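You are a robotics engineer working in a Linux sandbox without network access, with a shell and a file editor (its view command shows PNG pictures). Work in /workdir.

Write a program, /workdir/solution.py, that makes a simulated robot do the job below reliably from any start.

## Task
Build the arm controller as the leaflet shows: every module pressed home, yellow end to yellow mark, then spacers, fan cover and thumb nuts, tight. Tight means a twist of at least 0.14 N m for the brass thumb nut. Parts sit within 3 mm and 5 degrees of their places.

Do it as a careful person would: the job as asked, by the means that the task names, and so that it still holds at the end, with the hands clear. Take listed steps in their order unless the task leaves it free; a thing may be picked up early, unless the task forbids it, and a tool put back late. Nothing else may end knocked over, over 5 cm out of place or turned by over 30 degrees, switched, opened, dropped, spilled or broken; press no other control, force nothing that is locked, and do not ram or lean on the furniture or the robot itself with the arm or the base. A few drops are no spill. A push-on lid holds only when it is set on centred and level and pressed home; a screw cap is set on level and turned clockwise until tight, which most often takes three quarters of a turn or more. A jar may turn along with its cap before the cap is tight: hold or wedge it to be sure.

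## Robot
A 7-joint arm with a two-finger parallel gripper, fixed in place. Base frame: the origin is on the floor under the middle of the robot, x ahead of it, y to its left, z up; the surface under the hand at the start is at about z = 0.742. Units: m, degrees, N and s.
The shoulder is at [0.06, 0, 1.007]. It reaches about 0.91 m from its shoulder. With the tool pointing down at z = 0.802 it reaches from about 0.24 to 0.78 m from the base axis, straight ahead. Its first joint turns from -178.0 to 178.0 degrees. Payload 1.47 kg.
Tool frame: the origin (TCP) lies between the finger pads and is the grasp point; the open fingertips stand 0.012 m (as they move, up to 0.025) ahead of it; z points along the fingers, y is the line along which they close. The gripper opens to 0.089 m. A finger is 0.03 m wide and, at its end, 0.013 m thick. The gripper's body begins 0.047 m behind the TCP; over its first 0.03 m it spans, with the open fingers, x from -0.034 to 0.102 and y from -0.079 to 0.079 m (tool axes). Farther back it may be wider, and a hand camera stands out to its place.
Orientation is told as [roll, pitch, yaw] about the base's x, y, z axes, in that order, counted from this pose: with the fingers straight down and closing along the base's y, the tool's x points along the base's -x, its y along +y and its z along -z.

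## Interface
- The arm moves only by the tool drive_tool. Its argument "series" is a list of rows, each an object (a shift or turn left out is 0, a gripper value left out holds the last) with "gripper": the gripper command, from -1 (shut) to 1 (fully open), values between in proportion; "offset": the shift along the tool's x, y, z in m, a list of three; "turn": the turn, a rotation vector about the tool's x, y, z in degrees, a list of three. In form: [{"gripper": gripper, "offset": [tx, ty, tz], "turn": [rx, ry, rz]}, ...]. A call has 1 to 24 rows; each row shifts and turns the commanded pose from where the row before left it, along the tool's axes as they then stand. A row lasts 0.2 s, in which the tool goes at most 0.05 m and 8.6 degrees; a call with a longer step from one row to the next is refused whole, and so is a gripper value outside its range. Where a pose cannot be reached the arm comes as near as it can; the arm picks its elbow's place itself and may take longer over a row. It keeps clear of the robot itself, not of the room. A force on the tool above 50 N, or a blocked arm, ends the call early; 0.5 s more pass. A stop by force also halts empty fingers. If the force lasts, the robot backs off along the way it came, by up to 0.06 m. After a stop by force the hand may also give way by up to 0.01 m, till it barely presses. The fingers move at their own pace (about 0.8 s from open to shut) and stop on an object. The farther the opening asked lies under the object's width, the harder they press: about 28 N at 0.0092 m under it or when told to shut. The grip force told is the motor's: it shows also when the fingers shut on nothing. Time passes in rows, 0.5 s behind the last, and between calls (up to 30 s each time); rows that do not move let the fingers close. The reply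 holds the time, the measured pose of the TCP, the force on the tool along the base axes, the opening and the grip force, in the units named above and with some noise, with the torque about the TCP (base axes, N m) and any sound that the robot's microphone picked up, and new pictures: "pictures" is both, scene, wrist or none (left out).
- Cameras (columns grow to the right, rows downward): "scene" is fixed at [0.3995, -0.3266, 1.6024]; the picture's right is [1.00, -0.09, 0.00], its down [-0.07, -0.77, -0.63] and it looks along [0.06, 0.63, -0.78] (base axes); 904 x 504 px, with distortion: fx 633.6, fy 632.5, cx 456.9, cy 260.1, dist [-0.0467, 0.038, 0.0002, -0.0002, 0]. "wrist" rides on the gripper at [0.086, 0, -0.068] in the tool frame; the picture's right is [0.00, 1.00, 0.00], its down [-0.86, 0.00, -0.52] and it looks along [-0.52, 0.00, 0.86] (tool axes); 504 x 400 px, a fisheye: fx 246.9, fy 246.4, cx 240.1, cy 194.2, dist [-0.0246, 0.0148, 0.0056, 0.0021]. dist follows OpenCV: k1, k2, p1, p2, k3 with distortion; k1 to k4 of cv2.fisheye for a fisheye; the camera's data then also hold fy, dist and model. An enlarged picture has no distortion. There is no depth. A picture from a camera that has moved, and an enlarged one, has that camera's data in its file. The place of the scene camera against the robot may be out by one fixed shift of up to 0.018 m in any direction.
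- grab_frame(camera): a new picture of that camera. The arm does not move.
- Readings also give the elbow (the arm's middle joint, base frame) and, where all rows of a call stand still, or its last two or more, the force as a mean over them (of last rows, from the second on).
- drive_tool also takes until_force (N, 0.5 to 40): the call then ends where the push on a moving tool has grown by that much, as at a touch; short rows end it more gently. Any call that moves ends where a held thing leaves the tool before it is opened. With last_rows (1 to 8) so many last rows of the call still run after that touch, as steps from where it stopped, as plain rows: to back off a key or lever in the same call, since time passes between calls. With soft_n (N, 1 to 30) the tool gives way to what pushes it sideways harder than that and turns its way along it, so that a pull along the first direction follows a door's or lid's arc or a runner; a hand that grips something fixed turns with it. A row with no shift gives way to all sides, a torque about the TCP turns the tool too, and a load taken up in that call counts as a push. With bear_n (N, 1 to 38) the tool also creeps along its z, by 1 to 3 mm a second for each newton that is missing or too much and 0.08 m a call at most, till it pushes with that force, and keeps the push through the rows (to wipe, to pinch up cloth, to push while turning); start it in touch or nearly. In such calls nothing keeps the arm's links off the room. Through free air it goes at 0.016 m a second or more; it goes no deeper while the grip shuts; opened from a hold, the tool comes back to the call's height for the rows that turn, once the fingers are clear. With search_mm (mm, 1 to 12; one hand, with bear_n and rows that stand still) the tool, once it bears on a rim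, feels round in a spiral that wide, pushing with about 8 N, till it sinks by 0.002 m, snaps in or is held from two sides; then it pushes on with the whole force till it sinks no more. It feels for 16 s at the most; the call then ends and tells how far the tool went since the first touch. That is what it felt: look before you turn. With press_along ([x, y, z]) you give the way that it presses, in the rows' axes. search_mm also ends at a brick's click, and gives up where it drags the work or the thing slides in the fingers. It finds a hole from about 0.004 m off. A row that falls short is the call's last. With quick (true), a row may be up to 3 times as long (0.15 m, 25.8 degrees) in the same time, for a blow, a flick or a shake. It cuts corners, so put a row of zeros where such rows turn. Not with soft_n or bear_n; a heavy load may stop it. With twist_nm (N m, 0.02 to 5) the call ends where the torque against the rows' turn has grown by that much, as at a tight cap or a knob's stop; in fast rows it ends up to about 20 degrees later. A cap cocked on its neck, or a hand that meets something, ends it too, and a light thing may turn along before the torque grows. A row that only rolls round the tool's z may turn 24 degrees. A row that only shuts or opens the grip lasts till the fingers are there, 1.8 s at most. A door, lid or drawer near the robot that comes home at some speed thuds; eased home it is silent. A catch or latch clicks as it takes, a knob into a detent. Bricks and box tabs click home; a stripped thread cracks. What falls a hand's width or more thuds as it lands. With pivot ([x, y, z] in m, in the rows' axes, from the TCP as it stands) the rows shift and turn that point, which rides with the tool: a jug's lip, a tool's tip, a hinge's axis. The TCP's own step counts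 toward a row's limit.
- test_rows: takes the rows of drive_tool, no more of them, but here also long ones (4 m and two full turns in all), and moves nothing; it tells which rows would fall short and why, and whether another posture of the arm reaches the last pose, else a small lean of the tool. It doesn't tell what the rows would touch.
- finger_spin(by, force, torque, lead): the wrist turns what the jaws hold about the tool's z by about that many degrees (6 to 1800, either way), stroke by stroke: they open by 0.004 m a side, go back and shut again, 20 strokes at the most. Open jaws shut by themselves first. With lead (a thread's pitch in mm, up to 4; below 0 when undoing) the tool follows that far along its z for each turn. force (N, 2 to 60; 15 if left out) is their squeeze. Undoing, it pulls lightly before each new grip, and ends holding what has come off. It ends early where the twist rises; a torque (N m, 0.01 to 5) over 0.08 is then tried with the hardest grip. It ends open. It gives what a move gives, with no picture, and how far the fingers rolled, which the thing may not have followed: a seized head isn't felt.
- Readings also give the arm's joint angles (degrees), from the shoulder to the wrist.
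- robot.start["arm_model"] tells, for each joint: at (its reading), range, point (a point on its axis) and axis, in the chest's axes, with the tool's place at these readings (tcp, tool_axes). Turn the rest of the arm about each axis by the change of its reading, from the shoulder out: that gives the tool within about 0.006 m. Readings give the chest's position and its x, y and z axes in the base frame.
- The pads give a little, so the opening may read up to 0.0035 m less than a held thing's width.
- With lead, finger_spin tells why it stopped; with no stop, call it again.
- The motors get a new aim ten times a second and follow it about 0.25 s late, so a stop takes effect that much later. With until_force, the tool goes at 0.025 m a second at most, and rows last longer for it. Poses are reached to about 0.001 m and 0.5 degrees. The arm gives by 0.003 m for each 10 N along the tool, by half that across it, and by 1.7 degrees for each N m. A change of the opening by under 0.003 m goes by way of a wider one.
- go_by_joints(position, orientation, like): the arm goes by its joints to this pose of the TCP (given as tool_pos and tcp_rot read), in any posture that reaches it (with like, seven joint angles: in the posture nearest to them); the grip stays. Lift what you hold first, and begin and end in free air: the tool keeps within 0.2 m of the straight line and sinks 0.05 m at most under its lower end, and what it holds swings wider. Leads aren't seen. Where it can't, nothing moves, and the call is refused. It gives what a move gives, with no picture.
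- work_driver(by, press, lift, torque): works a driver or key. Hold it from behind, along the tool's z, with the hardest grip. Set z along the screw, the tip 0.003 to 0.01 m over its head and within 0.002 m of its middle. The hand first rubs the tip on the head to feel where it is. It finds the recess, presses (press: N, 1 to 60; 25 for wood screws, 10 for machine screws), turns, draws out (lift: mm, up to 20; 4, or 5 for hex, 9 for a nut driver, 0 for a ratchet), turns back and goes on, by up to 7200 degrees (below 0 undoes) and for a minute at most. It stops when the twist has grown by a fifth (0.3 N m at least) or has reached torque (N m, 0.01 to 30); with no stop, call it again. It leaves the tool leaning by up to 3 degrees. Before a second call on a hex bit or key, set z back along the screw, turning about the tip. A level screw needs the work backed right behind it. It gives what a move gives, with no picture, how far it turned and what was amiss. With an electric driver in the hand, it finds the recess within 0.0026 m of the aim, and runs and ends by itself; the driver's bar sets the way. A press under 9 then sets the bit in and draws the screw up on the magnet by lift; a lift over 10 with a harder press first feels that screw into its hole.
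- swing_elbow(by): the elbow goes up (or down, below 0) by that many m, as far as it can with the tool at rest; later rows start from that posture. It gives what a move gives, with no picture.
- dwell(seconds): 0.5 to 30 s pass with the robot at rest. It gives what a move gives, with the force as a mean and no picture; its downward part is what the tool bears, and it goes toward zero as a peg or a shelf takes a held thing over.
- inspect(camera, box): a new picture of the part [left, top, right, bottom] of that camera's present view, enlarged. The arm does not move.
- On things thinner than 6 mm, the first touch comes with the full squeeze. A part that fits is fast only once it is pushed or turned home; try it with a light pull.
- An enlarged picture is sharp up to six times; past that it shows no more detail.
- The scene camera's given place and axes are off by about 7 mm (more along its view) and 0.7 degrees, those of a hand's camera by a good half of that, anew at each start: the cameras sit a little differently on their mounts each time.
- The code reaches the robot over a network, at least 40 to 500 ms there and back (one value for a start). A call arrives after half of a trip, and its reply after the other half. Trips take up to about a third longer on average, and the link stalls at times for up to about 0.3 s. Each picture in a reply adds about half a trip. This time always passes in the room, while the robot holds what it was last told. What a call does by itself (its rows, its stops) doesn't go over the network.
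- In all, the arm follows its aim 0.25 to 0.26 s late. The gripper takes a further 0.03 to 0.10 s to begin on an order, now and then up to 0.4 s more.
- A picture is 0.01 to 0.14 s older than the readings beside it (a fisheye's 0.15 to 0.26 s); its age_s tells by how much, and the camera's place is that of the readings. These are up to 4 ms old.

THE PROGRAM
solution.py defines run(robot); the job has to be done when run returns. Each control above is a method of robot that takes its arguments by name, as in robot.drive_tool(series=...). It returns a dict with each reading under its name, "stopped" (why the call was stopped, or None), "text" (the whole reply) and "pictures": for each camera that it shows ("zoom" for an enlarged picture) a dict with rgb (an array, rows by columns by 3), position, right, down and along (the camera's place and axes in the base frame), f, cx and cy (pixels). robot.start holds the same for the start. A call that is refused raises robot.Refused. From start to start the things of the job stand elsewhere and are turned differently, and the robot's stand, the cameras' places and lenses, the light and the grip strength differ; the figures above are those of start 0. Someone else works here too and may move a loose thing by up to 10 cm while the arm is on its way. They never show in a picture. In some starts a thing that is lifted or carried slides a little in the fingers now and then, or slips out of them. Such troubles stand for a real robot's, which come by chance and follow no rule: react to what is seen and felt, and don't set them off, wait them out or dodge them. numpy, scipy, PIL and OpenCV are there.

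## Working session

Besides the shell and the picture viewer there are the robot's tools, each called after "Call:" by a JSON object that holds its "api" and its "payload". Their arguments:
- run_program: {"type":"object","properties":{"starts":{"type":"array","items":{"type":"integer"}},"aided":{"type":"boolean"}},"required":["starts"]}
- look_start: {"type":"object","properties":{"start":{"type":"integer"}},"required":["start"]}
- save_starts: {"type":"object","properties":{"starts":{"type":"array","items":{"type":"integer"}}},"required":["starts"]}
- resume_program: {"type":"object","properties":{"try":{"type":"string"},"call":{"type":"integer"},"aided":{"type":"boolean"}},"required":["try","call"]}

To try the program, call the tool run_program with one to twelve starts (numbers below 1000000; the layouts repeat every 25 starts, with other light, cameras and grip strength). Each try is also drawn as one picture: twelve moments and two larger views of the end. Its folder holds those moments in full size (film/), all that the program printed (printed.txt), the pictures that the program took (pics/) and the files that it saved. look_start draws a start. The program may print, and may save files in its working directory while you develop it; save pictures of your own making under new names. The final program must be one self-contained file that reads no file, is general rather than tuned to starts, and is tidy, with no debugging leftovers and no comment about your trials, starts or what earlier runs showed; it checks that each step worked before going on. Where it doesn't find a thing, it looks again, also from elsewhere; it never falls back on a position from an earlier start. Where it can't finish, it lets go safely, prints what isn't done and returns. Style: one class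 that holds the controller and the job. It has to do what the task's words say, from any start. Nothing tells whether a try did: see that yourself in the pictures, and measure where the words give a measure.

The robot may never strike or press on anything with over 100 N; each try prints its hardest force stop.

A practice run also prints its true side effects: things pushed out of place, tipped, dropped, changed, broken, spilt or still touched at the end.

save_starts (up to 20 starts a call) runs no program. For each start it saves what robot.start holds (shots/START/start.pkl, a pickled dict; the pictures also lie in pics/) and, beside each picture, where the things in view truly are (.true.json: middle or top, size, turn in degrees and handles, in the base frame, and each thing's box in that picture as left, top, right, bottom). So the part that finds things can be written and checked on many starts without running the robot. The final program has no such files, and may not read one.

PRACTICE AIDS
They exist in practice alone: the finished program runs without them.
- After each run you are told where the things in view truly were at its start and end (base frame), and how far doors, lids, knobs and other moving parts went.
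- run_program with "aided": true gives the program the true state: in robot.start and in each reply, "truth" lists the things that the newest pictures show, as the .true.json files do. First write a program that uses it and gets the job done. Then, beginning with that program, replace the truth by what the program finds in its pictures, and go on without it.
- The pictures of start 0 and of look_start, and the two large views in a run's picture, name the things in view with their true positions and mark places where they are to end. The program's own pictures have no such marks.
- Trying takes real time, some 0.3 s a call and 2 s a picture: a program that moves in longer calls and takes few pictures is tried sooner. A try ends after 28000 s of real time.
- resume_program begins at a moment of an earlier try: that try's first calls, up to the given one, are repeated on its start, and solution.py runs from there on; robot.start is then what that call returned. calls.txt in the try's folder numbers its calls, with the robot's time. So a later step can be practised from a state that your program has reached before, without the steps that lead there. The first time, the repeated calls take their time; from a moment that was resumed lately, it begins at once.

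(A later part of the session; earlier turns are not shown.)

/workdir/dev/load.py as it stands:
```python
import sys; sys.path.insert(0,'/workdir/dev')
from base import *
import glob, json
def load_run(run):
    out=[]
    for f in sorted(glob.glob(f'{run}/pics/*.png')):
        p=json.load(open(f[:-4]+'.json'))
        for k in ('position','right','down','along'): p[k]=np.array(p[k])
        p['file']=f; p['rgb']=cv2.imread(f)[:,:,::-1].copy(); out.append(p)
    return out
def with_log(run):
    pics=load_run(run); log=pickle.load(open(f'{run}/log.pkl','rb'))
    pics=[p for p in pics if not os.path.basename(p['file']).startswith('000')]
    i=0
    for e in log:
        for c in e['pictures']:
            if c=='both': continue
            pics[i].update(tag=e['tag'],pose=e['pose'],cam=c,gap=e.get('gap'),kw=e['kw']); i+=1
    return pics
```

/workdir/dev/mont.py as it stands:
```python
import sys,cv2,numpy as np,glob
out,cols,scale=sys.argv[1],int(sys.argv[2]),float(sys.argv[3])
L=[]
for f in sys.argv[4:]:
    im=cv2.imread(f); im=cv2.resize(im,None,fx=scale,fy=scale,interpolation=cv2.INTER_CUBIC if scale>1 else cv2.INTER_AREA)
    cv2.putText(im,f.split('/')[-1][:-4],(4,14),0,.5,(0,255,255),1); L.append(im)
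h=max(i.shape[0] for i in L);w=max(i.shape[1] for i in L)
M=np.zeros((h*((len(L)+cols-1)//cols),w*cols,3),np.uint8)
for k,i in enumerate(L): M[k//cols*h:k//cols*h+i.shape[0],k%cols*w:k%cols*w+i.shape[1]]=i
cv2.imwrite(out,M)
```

```bash
cd /workdir; ls; ls dev; cat dev/base.py; cat dev/fit.py; cat dev/kin.py
```

```text
dev
pics
runs
shots
solution.py
start0
tmp
__pycache__
base.py
board1.py
board2.py
e1.py
e2.py
e3.py
e4.py
e5.py
fit.py
kin.py
load.py
mont.py
parts1.py
pr.sh
import numpy as np, cv2, pickle, time, os
from scipy.spatial.transform import Rotation as Rot
np.set_printoptions(precision=4, suppress=True, linewidth=160)
R0=np.diag([-1.,1,-1])
def rpy(r): return Rot.from_euler('xyz',r,degrees=True).as_matrix()@R0
def down(yaw): return rpy([0,0,yaw])
def rays(p,uv):
    uv=np.asarray(uv,float).reshape(-1,1,2)
    K=np.array([[p['f'],0,p['cx']],[0,p.get('fy',p['f']),p['cy']],[0,0,1]])
    if p.get('model')=='fisheye': n=cv2.fisheye.undistortPoints(uv,K,np.array(p['dist'],float))
    elif 'dist' in p: n=cv2.undistortPoints(uv,K,np.array(p['dist'],float))
    else: n=cv2.undistortPoints(uv,K,None)
    n=np.c_[n.reshape(-1,2),np.ones(len(uv))]
    return n@np.array([p['right'],p['down'],p['along']])
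def onplane(p,uv,z):
    d=rays(p,uv); o=np.array(p['position']); return o+d*((z-o[2])/d[:,2:3])
def project(p,X):
    c=(np.asarray(X,float).reshape(-1,3)-p['position'])@np.array([p['right'],p['down'],p['along']]).T
    K=np.array([[p['f'],0,p['cx']],[0,p.get('fy',p['f']),p['cy']],[0,0,1]])
    if p.get('model')=='fisheye': return cv2.fisheye.projectPoints(c.reshape(-1,1,3),np.zeros(3),np.zeros(3),K,np.array(p['dist'],float))[0].reshape(-1,2)
    if 'dist' in p: return cv2.projectPoints(c,np.zeros(3),np.zeros(3),K,np.array(p['dist'],float))[0].reshape(-1,2)
    return c[:,:2]/c[:,2:]*p['f']+[p['cx'],p['cy']]
class Dev:
    def __init__(s,robot):
        s.r=robot; s.last=robot.start; s.log=[]; s.n=0
        s.p=np.array(s.last['tool_pos']); s.R=rpy(s.last['tcp_rot'])
        s.wrist=robot.start['pictures'].get('wrist')
    def call(s,name,tag='',**kw):
        t=time.time(); r=getattr(s.r,name)(**kw); s.n+=1
        if 'tool_pos' in r: s.last=r
        e={k:v for k,v in r.items() if k!='pictures'}
        e['pictures']={c:{k:v for k,v in p.items() if k!='rgb'} for c,p in (r.get('pictures') or {}).items()}
        e.update(name=name,tag=tag,n=s.n,kw=kw,pose=(s.last['tool_pos'],s.last['tcp_rot']),gap=s.last['finger_gap'])
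        s.log.append(e)
        if 'tool_pos' in r: print(s.n,name,tag,'t',r['t'],r['tool_pos'],r['tcp_rot'],'F',r['wrist_force'],'M',r['moment'],'gap',r['finger_gap'],r['gripper_force'],'q',r['joint angles'],r['stopped'],'real %.1f'%(time.time()-t))
        else: print(s.n,name,tag,r['text'][:200],'real %.1f'%(time.time()-t))
        extra=[l for l in r['text'].split('\n') if l.split(':')[0] not in ('t','tool_pos','tcp_rot','wrist_force','moment','finger_gap','gripper_force','joint angles','elbow','chest position','chest axes')]
        if extra and 'tool_pos' in r: print('     ',extra)
        return r
    def rows(s,p,R,step=0.04,turn=8.0):
        p=np.array(p,float); rv=Rot.from_matrix(s.R.T@R).as_rotvec()
        n=int(max(1,np.ceil(np.linalg.norm(p-s.p)/step),np.ceil(np.degrees(np.linalg.norm(rv))/turn)))
        out=[];Rk=s.R
        for i in range(n):
            out.append({'offset':(Rk.T@(p-s.p)/n).tolist(),'turn':np.degrees(rv/n).tolist()}); Rk=Rk@Rot.from_rotvec(rv/n).as_matrix()
        return out
    def sync(s): s.p=np.array(s.last['tool_pos']); s.R=rpy(s.last['tcp_rot'])
    def move(s,p,R=None,g=None,step=0.04,tag='',still=0,**kw):
        R=s.R if R is None else R
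        rows=s.rows(p,R,step)+[{}]*still
        if g is not None: rows[0]=dict(rows[0],gripper=g)
        for i in range(0,len(rows),24): r=s.call('drive_tool',tag,series=rows[i:i+24],**kw)
        s.p=np.array(p,float); s.R=R
        e=np.array(r['tool_pos'])-s.p; a=np.degrees(Rot.from_matrix(rpy(r['tcp_rot'])@R.T).as_rotvec())
        print('      err mm',np.round(e*1e3,1),'deg',np.round(a,2))
        if r['stopped']: s.sync()
        return r
    def grip(s,w,**kw): return s.call('drive_tool','grip',series=[{'gripper':float(np.clip(w/0.089*2-1,-1,1))}],**kw)
    def zoom(s,X,size,tag='',cam='wrist'):
        if cam=='wrist':
            R=rpy(s.last['tcp_rot']); M=np.array([[0,1,0],[-.8557,0,-.5174],[-.5174,0,.8557]])@R.T
            p=dict(f=246.9,fy=246.4,cx=240.1,cy=194.2,dist=[-0.0246,0.0148,0.0056,0.0021],model='fisheye',position=np.array(s.last['tool_pos'])+R@[0.086,0,-0.068],right=M[0],down=M[1],along=M[2]); W,H=504,400
        else: p=s.scene; W,H=904,504
        u,v=project(p,X)[0]; w=size/2;h=size/2*H/W
        u=np.clip(u,w,W-w);v=np.clip(v,h,H-h)
        return s.call('inspect',tag,camera=cam,box=[int(u-w),int(v-h),int(u+w),int(v+h)])
    def save(s): pickle.dump(s.log,open('log.pkl','wb'))
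def Rz(a): return Rot.from_euler('z',a,degrees=True).as_matrix()
def Ry(a): return Rot.from_euler('y',a,degrees=True).as_matrix()
def Rx(a): return Rot.from_euler('x',a,degrees=True).as_matrix()
CAM=np.array([0.0864,0,-0.0676])
def view(X,yaw,dist,off,tilt=0,roll=0):
    """tool pose so that the camera sees X at dist, 'off' degrees from tool z toward the TCP"""
    R=down(yaw)@Ry(tilt)@Rx(roll); a=np.radians(off)
    return np.array(X)-R@(CAM+dist*np.array([-np.sin(a),0,np.cos(a)])),R
from load import *
from scipy.optimize import least_squares
from scipy import ndimage
def box(x,y,lx,ly,z0,z1,col='',turn=0):
    c=np.array([[1,1],[-1,1],[-1,-1],[1,-1]])*[lx/2,ly/2]
    a=np.radians(turn); c=c@np.array([[np.cos(a),np.sin(a)],[-np.sin(a),np.cos(a)]])
    return dict(poly=(c+[x,y])/1e3,z=(z0/1e3,z1/1e3),col=col,round=False)
def rod(x,y,d,z0,z1,col='',d1=None):
    a=np.arange(24)*np.pi/12
    return dict(poly=(np.c_[np.cos(a),np.sin(a)]*d/2+[x,y])/1e3,z=(z0/1e3,z1/1e3),col=col,round=True)
def planes(s):
    p=s['poly']; e=np.roll(p,-1,0)-p; n=np.c_[e[:,1],-e[:,0]]/np.linalg.norm(e,axis=1)[:,None]
    return np.r_[np.c_[n,np.zeros(len(n)),(n*p).sum(1)],[[0,0,1,s['z'][1]],[0,0,-1,-s['z'][0]]]]
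def hidden(P,eye,solids,eps=1.2e-4):
    h=np.zeros(len(P),bool)
    for s in solids:
        if s.get('ghost'): continue
        pl=planes(s); a=P@pl[:,:3].T-pl[:,3]+eps; b=eye@pl[:,:3].T-pl[:,3]+eps
        dd=b-a; dd[np.abs(dd)<1e-12]=1e-12; t=-a/dd
        lo=np.where(dd<0,t,0).max(1); hi=np.where(dd>0,t,1).min(1)
        h|=hi>lo
    return h
def samples(solids,eye,step):
    """list of (solid index, vertex a, level a, vertex b, level b, fraction)"""
    out=[]
    for i,s in enumerate(solids):
        p=s['poly'];n=len(p); mode=s.get('edges','all')
        if mode=='none': continue
        flat=s['z'][1]-s['z'][0]<3e-4 or mode=='top'
        for lev in ((1,) if flat else (0,1)):
            for k in range(n):
                m=max(1,int(np.linalg.norm(p[k]-p[(k+1)%n])/step))
                out+=[(i,k,lev,(k+1)%n,lev,(j+.5)/m) for j in range(m)]
        if not flat:
            pl=planes(s)[:n]; f=pl[:,:3]@eye>pl[:,3]
            for k in range(n):
                if not s['round'] or f[k]!=f[k-1]:
                    m=max(1,int((s['z'][1]-s['z'][0])/step)); out+=[(i,k,0,k,1,(j+.5)/m) for j in range(m)]
    return np.array(out)
def points(solids,S):
    V=np.zeros((len(solids),24,2,3))
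    for i,s in enumerate(solids):
        n=len(s['poly']); V[i,:n,:,:2]=s['poly'][:,None]; V[i,:n,:,2]=s['z']
    I=S[:,:5].astype(int); A=V[I[:,0],I[:,1],I[:,2]];B=V[I[:,0],I[:,3],I[:,4]]
    return A+(B-A)*S[:,5:],(B-A)/np.linalg.norm(B-A,axis=1)[:,None]
def pin(p,pos,C,X):
    c=(X-pos)@C.T; return c[:,:2]/c[:,2:]*p['f']+[p['cx'],p['cy']]
def measure(p,uv,nrm,reach):
    if 'img' not in p: p['img']=np.sqrt(p['rgb'].astype(np.float32)/255+0.02)
    s=np.arange(-reach-2,reach+2.01,0.5); tg=np.c_[-nrm[:,1],nrm[:,0]]
    prof=0
    for k in (-2,0,2):
        xy=(uv[:,None]+s[None,:,None]*nrm[:,None]+k*tg[:,None]).astype(np.float32)
        prof=prof+cv2.remap(p['img'],xy,None,cv2.INTER_LINEAR,borderMode=cv2.BORDER_REPLICATE)/3
    g=np.linalg.norm(ndimage.gaussian_filter1d(prof,1.4,axis=1,order=1),axis=2)*2
    pk=np.zeros_like(g); pk[:,1:-1]=np.where((g[:,1:-1]>=g[:,:-2])&(g[:,1:-1]>g[:,2:]),g[:,1:-1],0)
    k=np.clip((np.minimum(pk,0.05)*np.exp(-.5*(s/(reach*.6))**2)*(np.abs(s)<=reach)).argmax(1),1,len(s)-2); r=np.arange(len(k))
    a,b,c=g[r,k-1],g[r,k],g[r,k+1]
    off=s[k]+0.5*np.clip(0.5*(a-c)/np.minimum(a-2*b+c,-1e-9),-1,1)
    return off,np.clip((pk[r,k]-0.006)/0.02,0,1)
def adjust(views,model,pose,cam,par,free,reaches,step=0.002,prior={},verbose=True):
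    """model(par)->solids; pose(par,view)->(R,t); cam(par,view)->(pos,C); par dict"""
    par=dict(par)
    for reach in reaches:
        obs=[]
        for p in views:
            sol=model(par,p); R,t=pose(par,p); pos,C=cam(par,p); eye=R.T@(pos-t)
            S=samples(sol,eye,step); P,T=points(sol,S); ok=~hidden(P,eye,sol)
            uv=pin(p,pos,C,P@R.T+t); d=pin(p,pos,C,(P+T*1e-4)@R.T+t)-uv; L=np.linalg.norm(d,axis=1)
            H,W=p['rgb'].shape[:2]; ok&=(uv[:,0]>5)&(uv[:,1]>5)&(uv[:,0]<W-6)&(uv[:,1]<H-6)&(((P@R.T+t-pos)@C[2])>0.02)
            if ok.sum()==0: continue
            S,uv,d,L=S[ok],uv[ok],d[ok],L[ok]; nrm=np.c_[d[:,1],-d[:,0]]/L[:,None]
            off,w=measure(p,uv,nrm,reach); obs.append((p,S,uv+off[:,None]*nrm,nrm,w)); p['obs']=(uv,uv+off[:,None]*nrm,w)
        def res(x):
            q=dict(par);q.update(zip(free,x)); out=[]
            for p,S,tgt,nrm,w in obs:
                R,t=pose(q,p); pos,C=cam(q,p); P,_=points(model(q,p),S)
                uv=pin(p,pos,C,P@R.T+t)
                uv=(uv-[p['cx'],p['cy']])*(1+q.get('df',0)/1e3)+[p['cx'],p['cy']]
                out.append(((uv-tgt)*nrm).sum(1))
            return np.concatenate(out)
        w=np.concatenate([o[4] for o in obs]); x=np.array([par[k] for k in free],float)
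        r0=res(x); J=np.array([(res(x+np.eye(len(x))[i]*0.01)-r0)/0.01 for i in range(len(x))]).T
        dx=np.zeros(len(x)); sc=max(reach/4,0.5)
        pw=np.array([1/prior[k][1]**2 if k in prior else 0 for k in free]); p0=np.array([prior[k][0] if k in prior else 0 for k in free])
        for it in range(8):
            r=r0+J@dx; ww=w/(1+(r/sc)**2)**2; A=J.T@(J*ww[:,None])+np.diag(pw)+np.eye(len(x))*0.3
            dx=np.linalg.solve(A,-J.T@(ww*r0)-pw*(x-p0))
        par.update(zip(free,x+dx))
        if verbose: print('reach',reach,'n',len(w),'wsum %.0f'%w.sum(),'med %.2f'%np.median(np.abs(r[w>.5])),'inl %.2f'%((np.abs(r)<1)*w).mean())
    par['_sd']=dict(zip(free,np.sqrt(np.diag(np.linalg.inv(A)))))
    return par
def overlay(p,k=1):
    im=cv2.resize(p['rgb'][:,:,::-1],None,fx=k,fy=k,interpolation=cv2.INTER_CUBIC).copy()
    if 'obs' in p:
        for a,b,w in zip(*p['obs']):
            e=np.linalg.norm(a-b); cv2.circle(im,tuple(((a+.5)*k*8-4).astype(int)),6,(0,255,0) if w>.3 and e<1 else (0,0,255) if w>.3 else (255,0,255),-1,cv2.LINE_AA,3)
    return im
def Rz(a): return Rot.from_euler('z',a,degrees=True).as_matrix()
def cam_fixed(q,p):
    C=np.array([p['right'],p['down'],p['along']]); u,_,v=np.linalg.svd(C); C=u@v
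    return p['position']+np.array([q['tx'],q['ty'],q['tz']])/1e3@C, Rot.from_rotvec(np.array([q['rx'],q['ry'],q['rz']]),degrees=True).as_matrix()@C
def show(par,keys=None): print(' '.join(f"{k}={par[k]:.2f}({par['_sd'][k]:.2f})" for k in (keys or par['_sd'])))
from base import *
class Kin:
    def __init__(s,start):
        m=start['arm_model']; s.q0=np.radians(m['at']); s.lim=np.array(m['range'])
        C=np.array(start['chest axes']).T; o=np.array(start['chest position'])
        s.pt=np.array(m['point'])@C.T+o; s.ax=np.array(m['axis'])@C.T; s.ax/=np.linalg.norm(s.ax,axis=1)[:,None]
        s.tcp=C@m['tcp']+o; s.R0=C@np.array(m['tool_axes']).T
        s.K=np.array([[[0,-z,y],[z,0,-x],[-y,x,0]] for x,y,z in s.ax]); s.K2=s.K@s.K
    def fk(s,q):
        a=np.radians(q)-s.q0; Rs=np.eye(3)+np.sin(a)[:,None,None]*s.K+(1-np.cos(a))[:,None,None]*s.K2
        R=np.eye(3);t=np.zeros(3);P=[];A=[]
        for i in range(7):
            P.append(R@s.pt[i]+t);A.append(R@s.ax[i]); t=t+R@(s.pt[i]-Rs[i]@s.pt[i]); R=R@Rs[i]
        return R@s.tcp+t,R@s.R0,np.array(P),np.array(A)
    def ik(s,p,R,q=None,free=(0,1,3,4,5,6)):
        free=list(free)
        if q is None:
            az=np.degrees(np.arctan2(p[1],p[0]-.06)); x=-R[:,0]-R[:,2]*0
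            q=np.array([az,25,0,105,0,50,0.]); _,R1,_,_=s.fk(q); M=R1.T@R; q[6]=np.degrees(np.arctan2(M[1,0]-M[0,1],M[0,0]+M[1,1]))
        q=np.array(q,float)
        for it in range(60):
            t,Rq,P,A=s.fk(q); e=np.r_[p-t,0.3*Rot.from_matrix(R@Rq.T).as_rotvec()]
            if np.linalg.norm(e)<2e-4: return q
            J=np.r_[np.cross(A,t-P).T,0.3*A.T][:,free]
            dq=J.T@np.linalg.solve(J@J.T+1e-4*np.eye(6),e); q[free]+=np.degrees(dq/max(1,np.abs(dq).max()/0.4))
        return None
if __name__=='__main__':
    st=pickle.load(open('/workdir/shots/1/start.pkl','rb')); k=Kin(st)
    L=pickle.load(open('/workdir/runs/005_start1/log.pkl','rb'))
    for e in [e for e in L if 'joint angles' in e][::8]:
        t,R,P,A=k.fk(e['joint angles']); q=k.ik(np.array(e['tool_pos']),rpy(e['tcp_rot']))
        print(np.round((t-e['tool_pos'])*1e3,1),np.round(P[3]-e['elbow'],4),e['joint angles'],np.round(q,0))
    for tilt in (0,10,20,30,40,50):
        for z in (.775,.85):
            best=None
            for r in np.arange(.6,.92,.004):
                q=k.ik(np.array([.06+r,0,z]),Rz(0)@Ry(-tilt)@down(180))
                if q is not None: best=(round(r,3),np.round(q))
                if q is not None and q[3]>40: b2=round(r,3)
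            print(tilt,z,best,b2)
```

```bash
cd /workdir; cat dev/e5.py; cat dev/pr.sh; dev/pr.sh runs/008_start1/printed.txt | tail -60; tail -12 runs/008_start1/calls.txt
```

```text
import sys; sys.path.insert(0,'/workdir/dev')
from fit import *
from kin import Kin
def tip(gap): return 0.0253-(0.055-np.sqrt(.055**2-(gap/2-.0085)**2))
def wrap(a): return (a+180)%360-180
B=np.array([0.44385,0.2887,0.7526]); BY=-44.95; RB=Rz(BY)
def run(robot):
    d=Dev(robot); d.scene=robot.start['pictures']['scene']; k=Kin(robot.start)
    T=robot.start['truth']
    def move(p,R=None,**kw):
        r=d.move(p,R,**kw)
        if 'out of reach' in r['text'] or (r['stopped'] and 'until_force' not in kw): raise RuntimeError('move')
        return r
    def joints(p,R):
        q=k.ik(np.array(p),R); print('like',np.round(q))
        r=d.call('go_by_joints',position=list(map(float,p)),orientation=Rot.from_matrix(R@R0).as_euler('xyz',degrees=True).tolist(),like=q.tolist()); d.p=np.array(p);d.R=R
    def precise(p,R,tag=''):
        move(p,R,tag=tag,still=2)
        e=np.array(p)-d.last['tool_pos']
        if 0.004>np.linalg.norm(e)>0.0006: move(d.p+e*0.7,tag='fix',still=2)
    def now(name,c0):
        r=d.call('grab_frame',camera='wrist')
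        c=[y for y in r['truth'] if y['name']==name]
        return min(c,key=lambda y:np.linalg.norm(np.array(y['centre'])[:2]-c0[:2]))
    try:
        for i,uv,off in ((0,(88,-58),(0,0)),(2,(-88,-58),(1.5,0)),(1,(88,58),(0,2.5)),(3,(-88,58),(0,0))):
            x=T[i]; print('=====',x['name'],off); w=.014
            R=down(-45 if i!=1 else 0); joints(np.r_[x['centre'][:2],.88],R); d.grip(.03)
            x=now(x['name'],x['centre']); X=np.r_[x['centre'][:2],.742]
            precise(X+[0,0,tip(w)+.016],R,'grasp'); d.call('drive_tool','close',series=[{'gripper':-1}]); hz=d.last['tool_pos'][2]-.742
            move(d.p+[0,0,0.09])
            S=B+RB@[uv[0]/1e3+off[0]/1e3,uv[1]/1e3+off[1]/1e3,0.042]; R=down(BY)
            move(np.r_[S[:2],d.p[2]],R)
            precise(S+[0,0,hz+0.004],R,'hover'); d.zoom(S+[0,0,.008],120,'hover')
            r=move(d.p-[0,0,.052],tag='push',until_force=6,step=.004)
            print('   depth',round((S[2]+hz-r['tool_pos'][2])*1e3,1))
            if (S[2]+hz-r['tool_pos'][2])<.02:
                r=d.call('drive_tool','search',series=[{}]*3,bear_n=10,search_mm=4); d.sync();print('   depth',round((S[2]+hz-r['tool_pos'][2])*1e3,1))
            d.zoom(S+[0,0,-.02],120,'in')
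            d.grip(w+.008); move(d.p+[0,0,0.07]); 
        x=T[4]; R=down(x['yaw']-90); w=.04; print('==== cover')
        joints(np.r_[x['centre'][:2],.88],R); d.grip(.06); x=now(x['name'],x['centre']); X=np.r_[x['centre'][:2],.742];R=down(x['yaw']-90)
        precise(X+[0,0,tip(w)+.006],R,'grasp'); d.call('drive_tool','close',series=[{'gripper':-1}]); hz=d.last['tool_pos'][2]-.742
        move(d.p+[0,0,0.09],still=2); d.call('grab_frame','held',camera='wrist');d.zoom(d.p-[0,0,.03],300,'held')
        S=B+[0,0,.042]; R=down(BY-90); move(np.r_[S[:2],d.p[2]],R); precise(S+[0,0,hz+0.004],R,'hover'); d.call('grab_frame','hover',camera='wrist')
        for a in (-1,1): d.zoom(S+RB@[a*.088,.058,0],100,'hole')
        r=move(d.p-[0,0,.02],tag='push',until_force=6,step=.002);print('   depth',round((S[2]+hz-r['tool_pos'][2])*1e3,1))
        if (S[2]+hz-r['tool_pos'][2])<.005:
            r=d.call('drive_tool','search',series=[{}]*3,bear_n=10,search_mm=4); d.sync();print('   depth',round((S[2]+hz-r['tool_pos'][2])*1e3,1))
        d.call('grab_frame','in',camera='wrist')
        d.grip(w+.012); move(d.p+[0,0,0.07]); 
        for c,uv,off in (((.417,.142),(88,-58),(0,0)),((.505,.069),(-88,-58),(1.5,0))):
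            print('==== nut'); R=down(-135); w=.022
            joints(np.r_[c,.87],R); d.grip(.04); x=now('brass thumb nut',np.array(c)); print(x); X=np.r_[x['centre'][:2],.742]
            precise(X+[0,0,tip(w)+.003],R,'grasp'); d.call('drive_tool','close',series=[{'gripper':-1}]); hz=d.last['tool_pos'][2]-.742
            move(d.p+[0,0,0.09])
            S=B+RB@[uv[0]/1e3+off[0]/1e3,uv[1]/1e3+off[1]/1e3,0.042]; R=down(BY-90)
            move(np.r_[S[:2],d.p[2]],R)
            precise(S+[0,0,hz+0.004],R,'hover'); d.zoom(S+[0,0,.008],120,'hover')
            r=move(d.p-[0,0,.012],tag='push',until_force=4,step=.002); print('   depth',round((S[2]+hz-r['tool_pos'][2])*1e3,1))
            d.zoom(S+[0,0,.008],120,'on')
            for j in range(3):
                r=d.call('finger_spin',by=1800,force=20,torque=0.2,lead=1.0); d.sync(); print('   depth',round((S[2]+hz-r['tool_pos'][2])*1e3,1)); print(r['text'])
                d.zoom(S+[0,0,.008],120,'spun')
                if r['stopped']: break
            move(d.p+[0,0,0.06]); print(d.call('grab_frame',camera='wrist')['truth'])
    finally: d.save()
#!/bin/bash
# compact view of a printed.txt
sed -E 's/, "joints allow[^"]*"//; s/\["joints allow[^"]*"\]//; s/"joints allow[^"]*", //; s/ q \[[^]]*\]//; s/ None real [0-9.]+//; s/drive_tool //; s/the commanded pose now lies.*//' "$1" | grep -v '^\s*$' | awk '/^ /{sub(/^ +/," ");printf "%s",$0;next}{printf "\n%s",$0}' | cut -c1-${2:-250}
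30 go_by_joints  t 37.5 [0.3111, 0.595, 0.8805] [-0.3, -0.1, 0.0] F [-0.4, 0.4, 1.2] M [0.0, -0.01, 0.0] gap 0.0213 0.1
31 grip t 38.5 [0.3112, 0.5952, 0.8797] [0.0, 0.0, 0.0] F [0.5, 0.7, -0.5] M [0.02, 0.01, 0.02] gap 0.0297 0.0 ['mean force: [-0.08, 0.11, -0.15]']
32 grab_frame  taken real 2.0
33 grasp t 40.3 [0.3111, 0.5955, 0.7831] [0.0, 0.0, 0.0] F [0.9, -0.6, 0.5] M [-0.02, -0.03, -0.02] gap 0.0297 0.1 ['mean force: [0.18, 0.18, -0.3]'] err mm [ 0.1  0.5 -0.2] deg [0. 0. 0.]
34 close t 41.5 [0.3111, 0.5955, 0.7832] [0.0, 0.0, 0.0] F [0.0, 0.4, -0.5] M [-0.01, 0.03, 0.0] gap 0.0138 27.5 ['mean force: [-0.06, -0.22, 0.1]']
35  t 42.7 [0.3114, 0.5955, 0.8717] [-0.1, 0.0, 0.0] F [1.2, 0.1, 0.2] M [0.02, 0.01, 0.01] gap 0.0138 27.3 err mm [ 0.4  0.5 -1.6] deg [-0.1  0.   0. ]
36  t 45.7 [0.5492, 0.2682, 0.8722] [-0.2, 0.1, -45.2] F [0.6, -0.5, -0.8] M [0.04, -0.01, -0.03] gap 0.0138 27.9 err mm [ 0.3 -1.1 -1.1] deg [-0.07  0.21 -0.25]
37 hover t 46.9 [0.5492, 0.2675, 0.8395] [-0.2, 0.1, -45.2] F [0.0, 1.0, 0.3] M [-0.01, 0.01, 0.0] gap 0.0138 28.1 ['mean force: [0.38, 0.37, -0.36]'] err mm [ 0.3 -1.8 -0.3] deg [-0.07  0.21 -0.25]
38 fix t 48.1 [0.5491, 0.2697, 0.8397] [-0.2, 0.1, -45.2] F [0.7, 0.0, -0.3] M [0.04, -0.02, 0.0] gap 0.0138 28.4 ['mean force: [-0.17, 0.1, -0.51]'] err mm [ 0.5 -0.9 -0.3] deg [-0.07  0.21 -0.25]
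39 inspect hover 3.94 times; it has an f, cx and cy of its own real 1.3
40 push t 49.6 [0.5489, 0.2698, 0.8366] [-0.2, 0.1, -45.2] F [0.0, -0.3, 1.0] M [-0.03, -0.02, 0.04] gap 0.0138 27.4 stopped in row 4: the force on the tool changed by as much as was asked;  ["stopped in row 4: the force on the tool changed by as muc
41 search t 56.6 [0.5475, 0.2673, 0.7939] [0.4, -0.2, -45.1] F [0.2, 0.5, 0.0] M [-0.02, 0.0, -0.01] gap 0.0138 28.1 stopped in row 3: it sank and bears again, or is held from two sides; the commanded pose is now the measured one real 7.5 ['mean forc
42 inspect in 3.84 times; it has an f, cx and cy of its own real 1.8
43 grip t 57.8 [0.5475, 0.2674, 0.7939] [0.5, -0.2, -45.1] F [0.4, -0.8, -0.1] M [-0.01, -0.03, -0.02] gap 0.0215 0.0 ['mean force: [-0.08, 0.01, 0.01]']
44  t 59.0 [0.5479, 0.2666, 0.8641] [0.6, -0.1, -45.1] F [0.0, 0.2, -0.8] M [0.02, -0.02, 0.0] gap 0.0215 0.0 err mm [ 0.4 -0.7  0.2] deg [ 0.21 -0.07  0.  ]
===== white cover spacer (0, 0)
like [ 73.  23.   0. 102.   0.  56. -62.]
45 go_by_joints  t 61.5 [0.2249, 0.54, 0.8802] [-0.1, 0.1, -45.1] F [0.7, 0.5, -0.5] M [-0.01, 0.06, 0.01] gap 0.0215 0.1
46 grip t 63.3 [0.2241, 0.5399, 0.8802] [-0.1, 0.1, -45.1] F [-0.2, 0.1, 0.2] M [0.02, -0.03, 0.05] gap 0.0296 0.1 ['mean force: [-0.05, -0.04, 0.04]']
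47 grab_frame  taken real 1.8
48 grasp t 65.0 [0.2243, 0.5393, 0.7837] [-0.1, 0.1, -45.1] F [-0.7, -0.6, -0.5] M [-0.01, 0.05, 0.0] gap 0.0296 0.0 ['mean force: [0.31, 0.16, -0.45]'] err mm [ 0.3 -0.7  0.4] deg [ 0.    0.14 -0.1 ]
49 fix t 66.2 [0.2243, 0.5403, 0.7837] [-0.1, 0.1, -45.1] F [0.2, -0.5, 0.3] M [0.02, 0.02, 0.01] gap 0.0296 0.0 ['mean force: [-0.11, -0.03, -0.16]'] err mm [ 0.5 -0.2  0.7] deg [ 0.    0.14 -0.1 ]
50 close t 67.5 [0.2243, 0.5403, 0.7838] [-0.1, 0.1, -45.1] F [0.1, -0.9, 0.4] M [-0.03, -0.01, 0.0] gap 0.0133 27.3 ['mean force: [-0.18, 0.15, -0.1]']
51  t 68.8 [0.2242, 0.5399, 0.8733] [-0.2, 0.1, -45.1] F [0.4, 0.3, 0.8] M [-0.02, 0.0, 0.01] gap 0.0133 28.1 err mm [ 0.4 -0.6  0.3] deg [-0.07  0.21 -0.1 ]
52  t 71.6 [0.4221, 0.3921, 0.874] [-0.1, 0.1, -45.1] F [0.1, 0.4, -0.4] M [0.01, 0.0, 0.01] gap 0.0133 27.4 err mm [-0.4  0.2  1. ] deg [ 0.    0.14 -0.15]
53 hover t 73.5 [0.4221, 0.3924, 0.8409] [-0.1, 0.1, -45.1] F [0.2, -0.2, -0.5] M [-0.02, -0.01, 0.01] gap 0.0133 27.9 ['mean force: [-0.12, -0.02, -0.37]'] err mm [-0.4  0.5  0.5] deg [ 0.    0.14 -0.15]
54 fix t 74.8 [0.4234, 0.3915, 0.8409] [-0.1, 0.1, -45.1] F [0.2, -1.1, -0.4] M [0.03, 0.0, 0.0] gap 0.0133 28.2 ['mean force: [0.14, 0.13, 0.18]'] err mm [ 0.5 -0.1  0.8] deg [ 0.    0.14 -0.15]
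55 inspect hover 3.95 times; it has an f, cx and cy of its own real 1.8
56 push t 78.5 [0.423, 0.3922, 0.7946] [-0.1, 0.1, -45.1] F [0.0, -0.1, -0.2] M [-0.03, -0.03, 0.0] gap 0.0133 27.7 stopped in row 14: the force on the tool changed by as much as was asked;  ["stopped in row 14: the force on the tool changed by as mu
57 inspect in 3.84 times; it has an f, cx and cy of its own real 1.3
58 grip t 79.7 [0.4232, 0.3913, 0.7949] [-0.1, 0.1, -45.1] F [0.1, -0.8, 0.3] M [0.02, 0.0, -0.01] gap 0.0213 0.0 ['mean force: [-0.03, 0.05, -0.01]']
59  t 80.7 [0.4233, 0.3909, 0.864] [-0.2, 0.1, -45.1] F [0.0, 0.5, -0.1] M [0.01, 0.03, 0.0] gap 0.0213 0.0 err mm [ 0.3 -1.3 -0.6] deg [-0.07  0.07  0.  ]
==== cover
like [ 64.   7.   0. 123.   0.  49. -71.]
60 go_by_joints  t 81.8 [0.2708, 0.4255, 0.8799] [0.0, 0.0, -45.1] F [-0.9, -0.3, -0.1] M [-0.01, -0.02, 0.02] gap 0.0213 0.2
61 grip t 83.0 [0.2709, 0.4258, 0.8797] [-0.1, 0.0, -45.1] F [0.3, 0.5, -0.5] M [0.03, 0.0, -0.01] gap 0.0599 0.1 ['mean force: [-0.14, 0.07, 0.01]']
62 grab_frame  taken real 1.2
63 grasp t 84.8 [0.2713, 0.4261, 0.7719] [-0.1, 0.0, -45.1] F [0.4, 0.2, -0.3] M [0.03, -0.01, 0.02] gap 0.0599 0.1 ['mean force: [0.3, 0.27, -0.29]'] err mm [ 0.3  0.1 -0.2] deg [-0.07  0.07 -0.1 ]
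64 close t 86.5 [0.2713, 0.4261, 0.7721] [-0.1, 0.0, -45.1] F [0.5, 0.7, 0.5] M [0.06, -0.06, 0.02] gap 0.0401 27.6 ['mean force: [-0.11, 0.03, 0.35]']
65  t 88.2 [0.2705, 0.4265, 0.8627] [-0.1, 0.0, -45.1] F [-0.2, -0.3, -2.3] M [0.01, -0.02, 0.0] gap 0.0401 27.6 ['mean force: [-0.01, -0.36, -0.73]'] err mm [-0.5  0.5  0.6] deg [-0.07  0.07 -0.1 ]
66 grab_frame held taken real 1.3
67 inspect held 1.19 times; it has an f, cx and cy of its own real 1.1
68  t 91.5 [0.4439, 0.2881, 0.8623] [-0.3, 0.0, -134.9] F [-0.2, 0.6, -1.5] M [0.01, -0.02, 0.02] gap 0.0401 28.0 err mm [ 0.  -0.6  0.2] deg [0.21 0.21 0.05]
69 hover t 92.7 [0.4432, 0.2879, 0.8288] [0.0, -0.1, -135.2] F [0.5, 0.2, -1.9] M [0.03, -0.05, 0.01] gap 0.0401 27.6 ['mean force: [0.51, 0.31, -1.79]'] err mm [-0.7 -0.8  0.1] deg [-0.07  0.07 -0.25]
70 fix t 93.9 [0.4442, 0.2891, 0.8289] [0.0, -0.1, -135.2] F [0.4, 0.5, -1.6] M [0.0, -0.02, 0.0] gap 0.0401 27.8 ['mean force: [-0.33, -0.26, -1.3]'] err mm [-0.1 -0.2  0.3] deg [-0.07  0.07 -0.25]
71 grab_frame hover taken real 1.4
72 inspect hole 2.45 times; it has an f, cx and cy of its own real 0.7
73 inspect hole 2.47 times; it has an f, cx and cy of its own real 0.9
74 push t 96.0 [0.4441, 0.2889, 0.8241] [0.0, -0.1, -135.2] F [0.6, -1.3, -0.5] M [0.0, 0.04, 0.04] gap 0.0401 27.6 stopped in row 5: the force on the tool changed by as much as was asked;  ["stopped in row 5: the force on the tool changed by as much
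75 search t 113.8 [0.4438, 0.2872, 0.8144] [-0.1, -0.2, -134.9] F [-4.5, 7.7, 6.4] M [-0.02, 0.1, -0.66] gap 0.0401 27.9 ['mean force: [-0.07, -0.28, 6.27]', 'the tool went since the first touch: [0.0002, -0.002, -0.0008]'] depth 10.3
76 grab_frame in taken real 1.8
77 grip t 115.8 [0.4438, 0.2872, 0.8144] [-0.2, -0.2, -134.9] F [0.0, 0.8, 0.7] M [0.0, 0.0, -0.01] gap 0.0524 0.1 ['mean force: [-0.43, -0.16, 0.21]']
78  t 116.8 [0.4452, 0.2811, 0.8799] [0.3, -0.4, -133.9] F [0.1, -0.1, -0.6] M [0.02, -0.02, 0.0] gap 0.0524 0.1 err mm [ 1.4 -6.1 -4.5] deg [-0.42 -0.15  1.  ]
==== nut
like [ 22.  -8.   0. 143.   0.  45. -23.]
79 go_by_joints  t 118.1 [0.4168, 0.1418, 0.8702] [-0.2, 0.1, -135.0] F [0.9, 0.1, -0.5] M [0.01, -0.01, 0.02] gap 0.0524 0.0
80 grip t 119.2 [0.4168, 0.142, 0.8702] [-0.2, 0.0, -135.0] F [0.0, -0.5, -0.3] M [0.02, -0.01, 0.02] gap 0.0403 0.0 ['mean force: [0.0, 0.21, -0.01]']
81 grab_frame  taken real 1.3
ValueError: min() iterable argument is empty
70 93.9 s drive_tool
71 94.0 s grab_frame
72 94.2 s inspect
73 94.3 s inspect
74 96.0 s drive_tool
75 113.8 s drive_tool
76 113.9 s grab_frame
77 115.8 s drive_tool
78 116.8 s drive_tool
79 118.1 s go_by_joints
80 119.2 s drive_tool
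81 119.2 s grab_frame
```

```bash
cd /workdir; ls runs/008_start1/pics | tail -30; python3 dev/mont.py tmp/m.png 3 1.0 $(ls runs/008_start1/pics/*.png | tail -7)
```

```text
032_zoom.json
032_zoom.png
038_wrist.json
038_wrist.png
046_zoom.json
046_zoom.png
050_zoom.json
050_zoom.png
056_wrist.json
056_wrist.png
066_zoom.json
066_zoom.png
068_zoom.json
068_zoom.png
074_wrist.json
074_wrist.png
079_wrist.json
079_wrist.png
080_zoom.json
080_zoom.png
085_wrist.json
085_wrist.png
086_zoom.json
086_zoom.png
087_zoom.json
087_zoom.png
091_wrist.json
091_wrist.png
096_wrist.json
096_wrist.png
```

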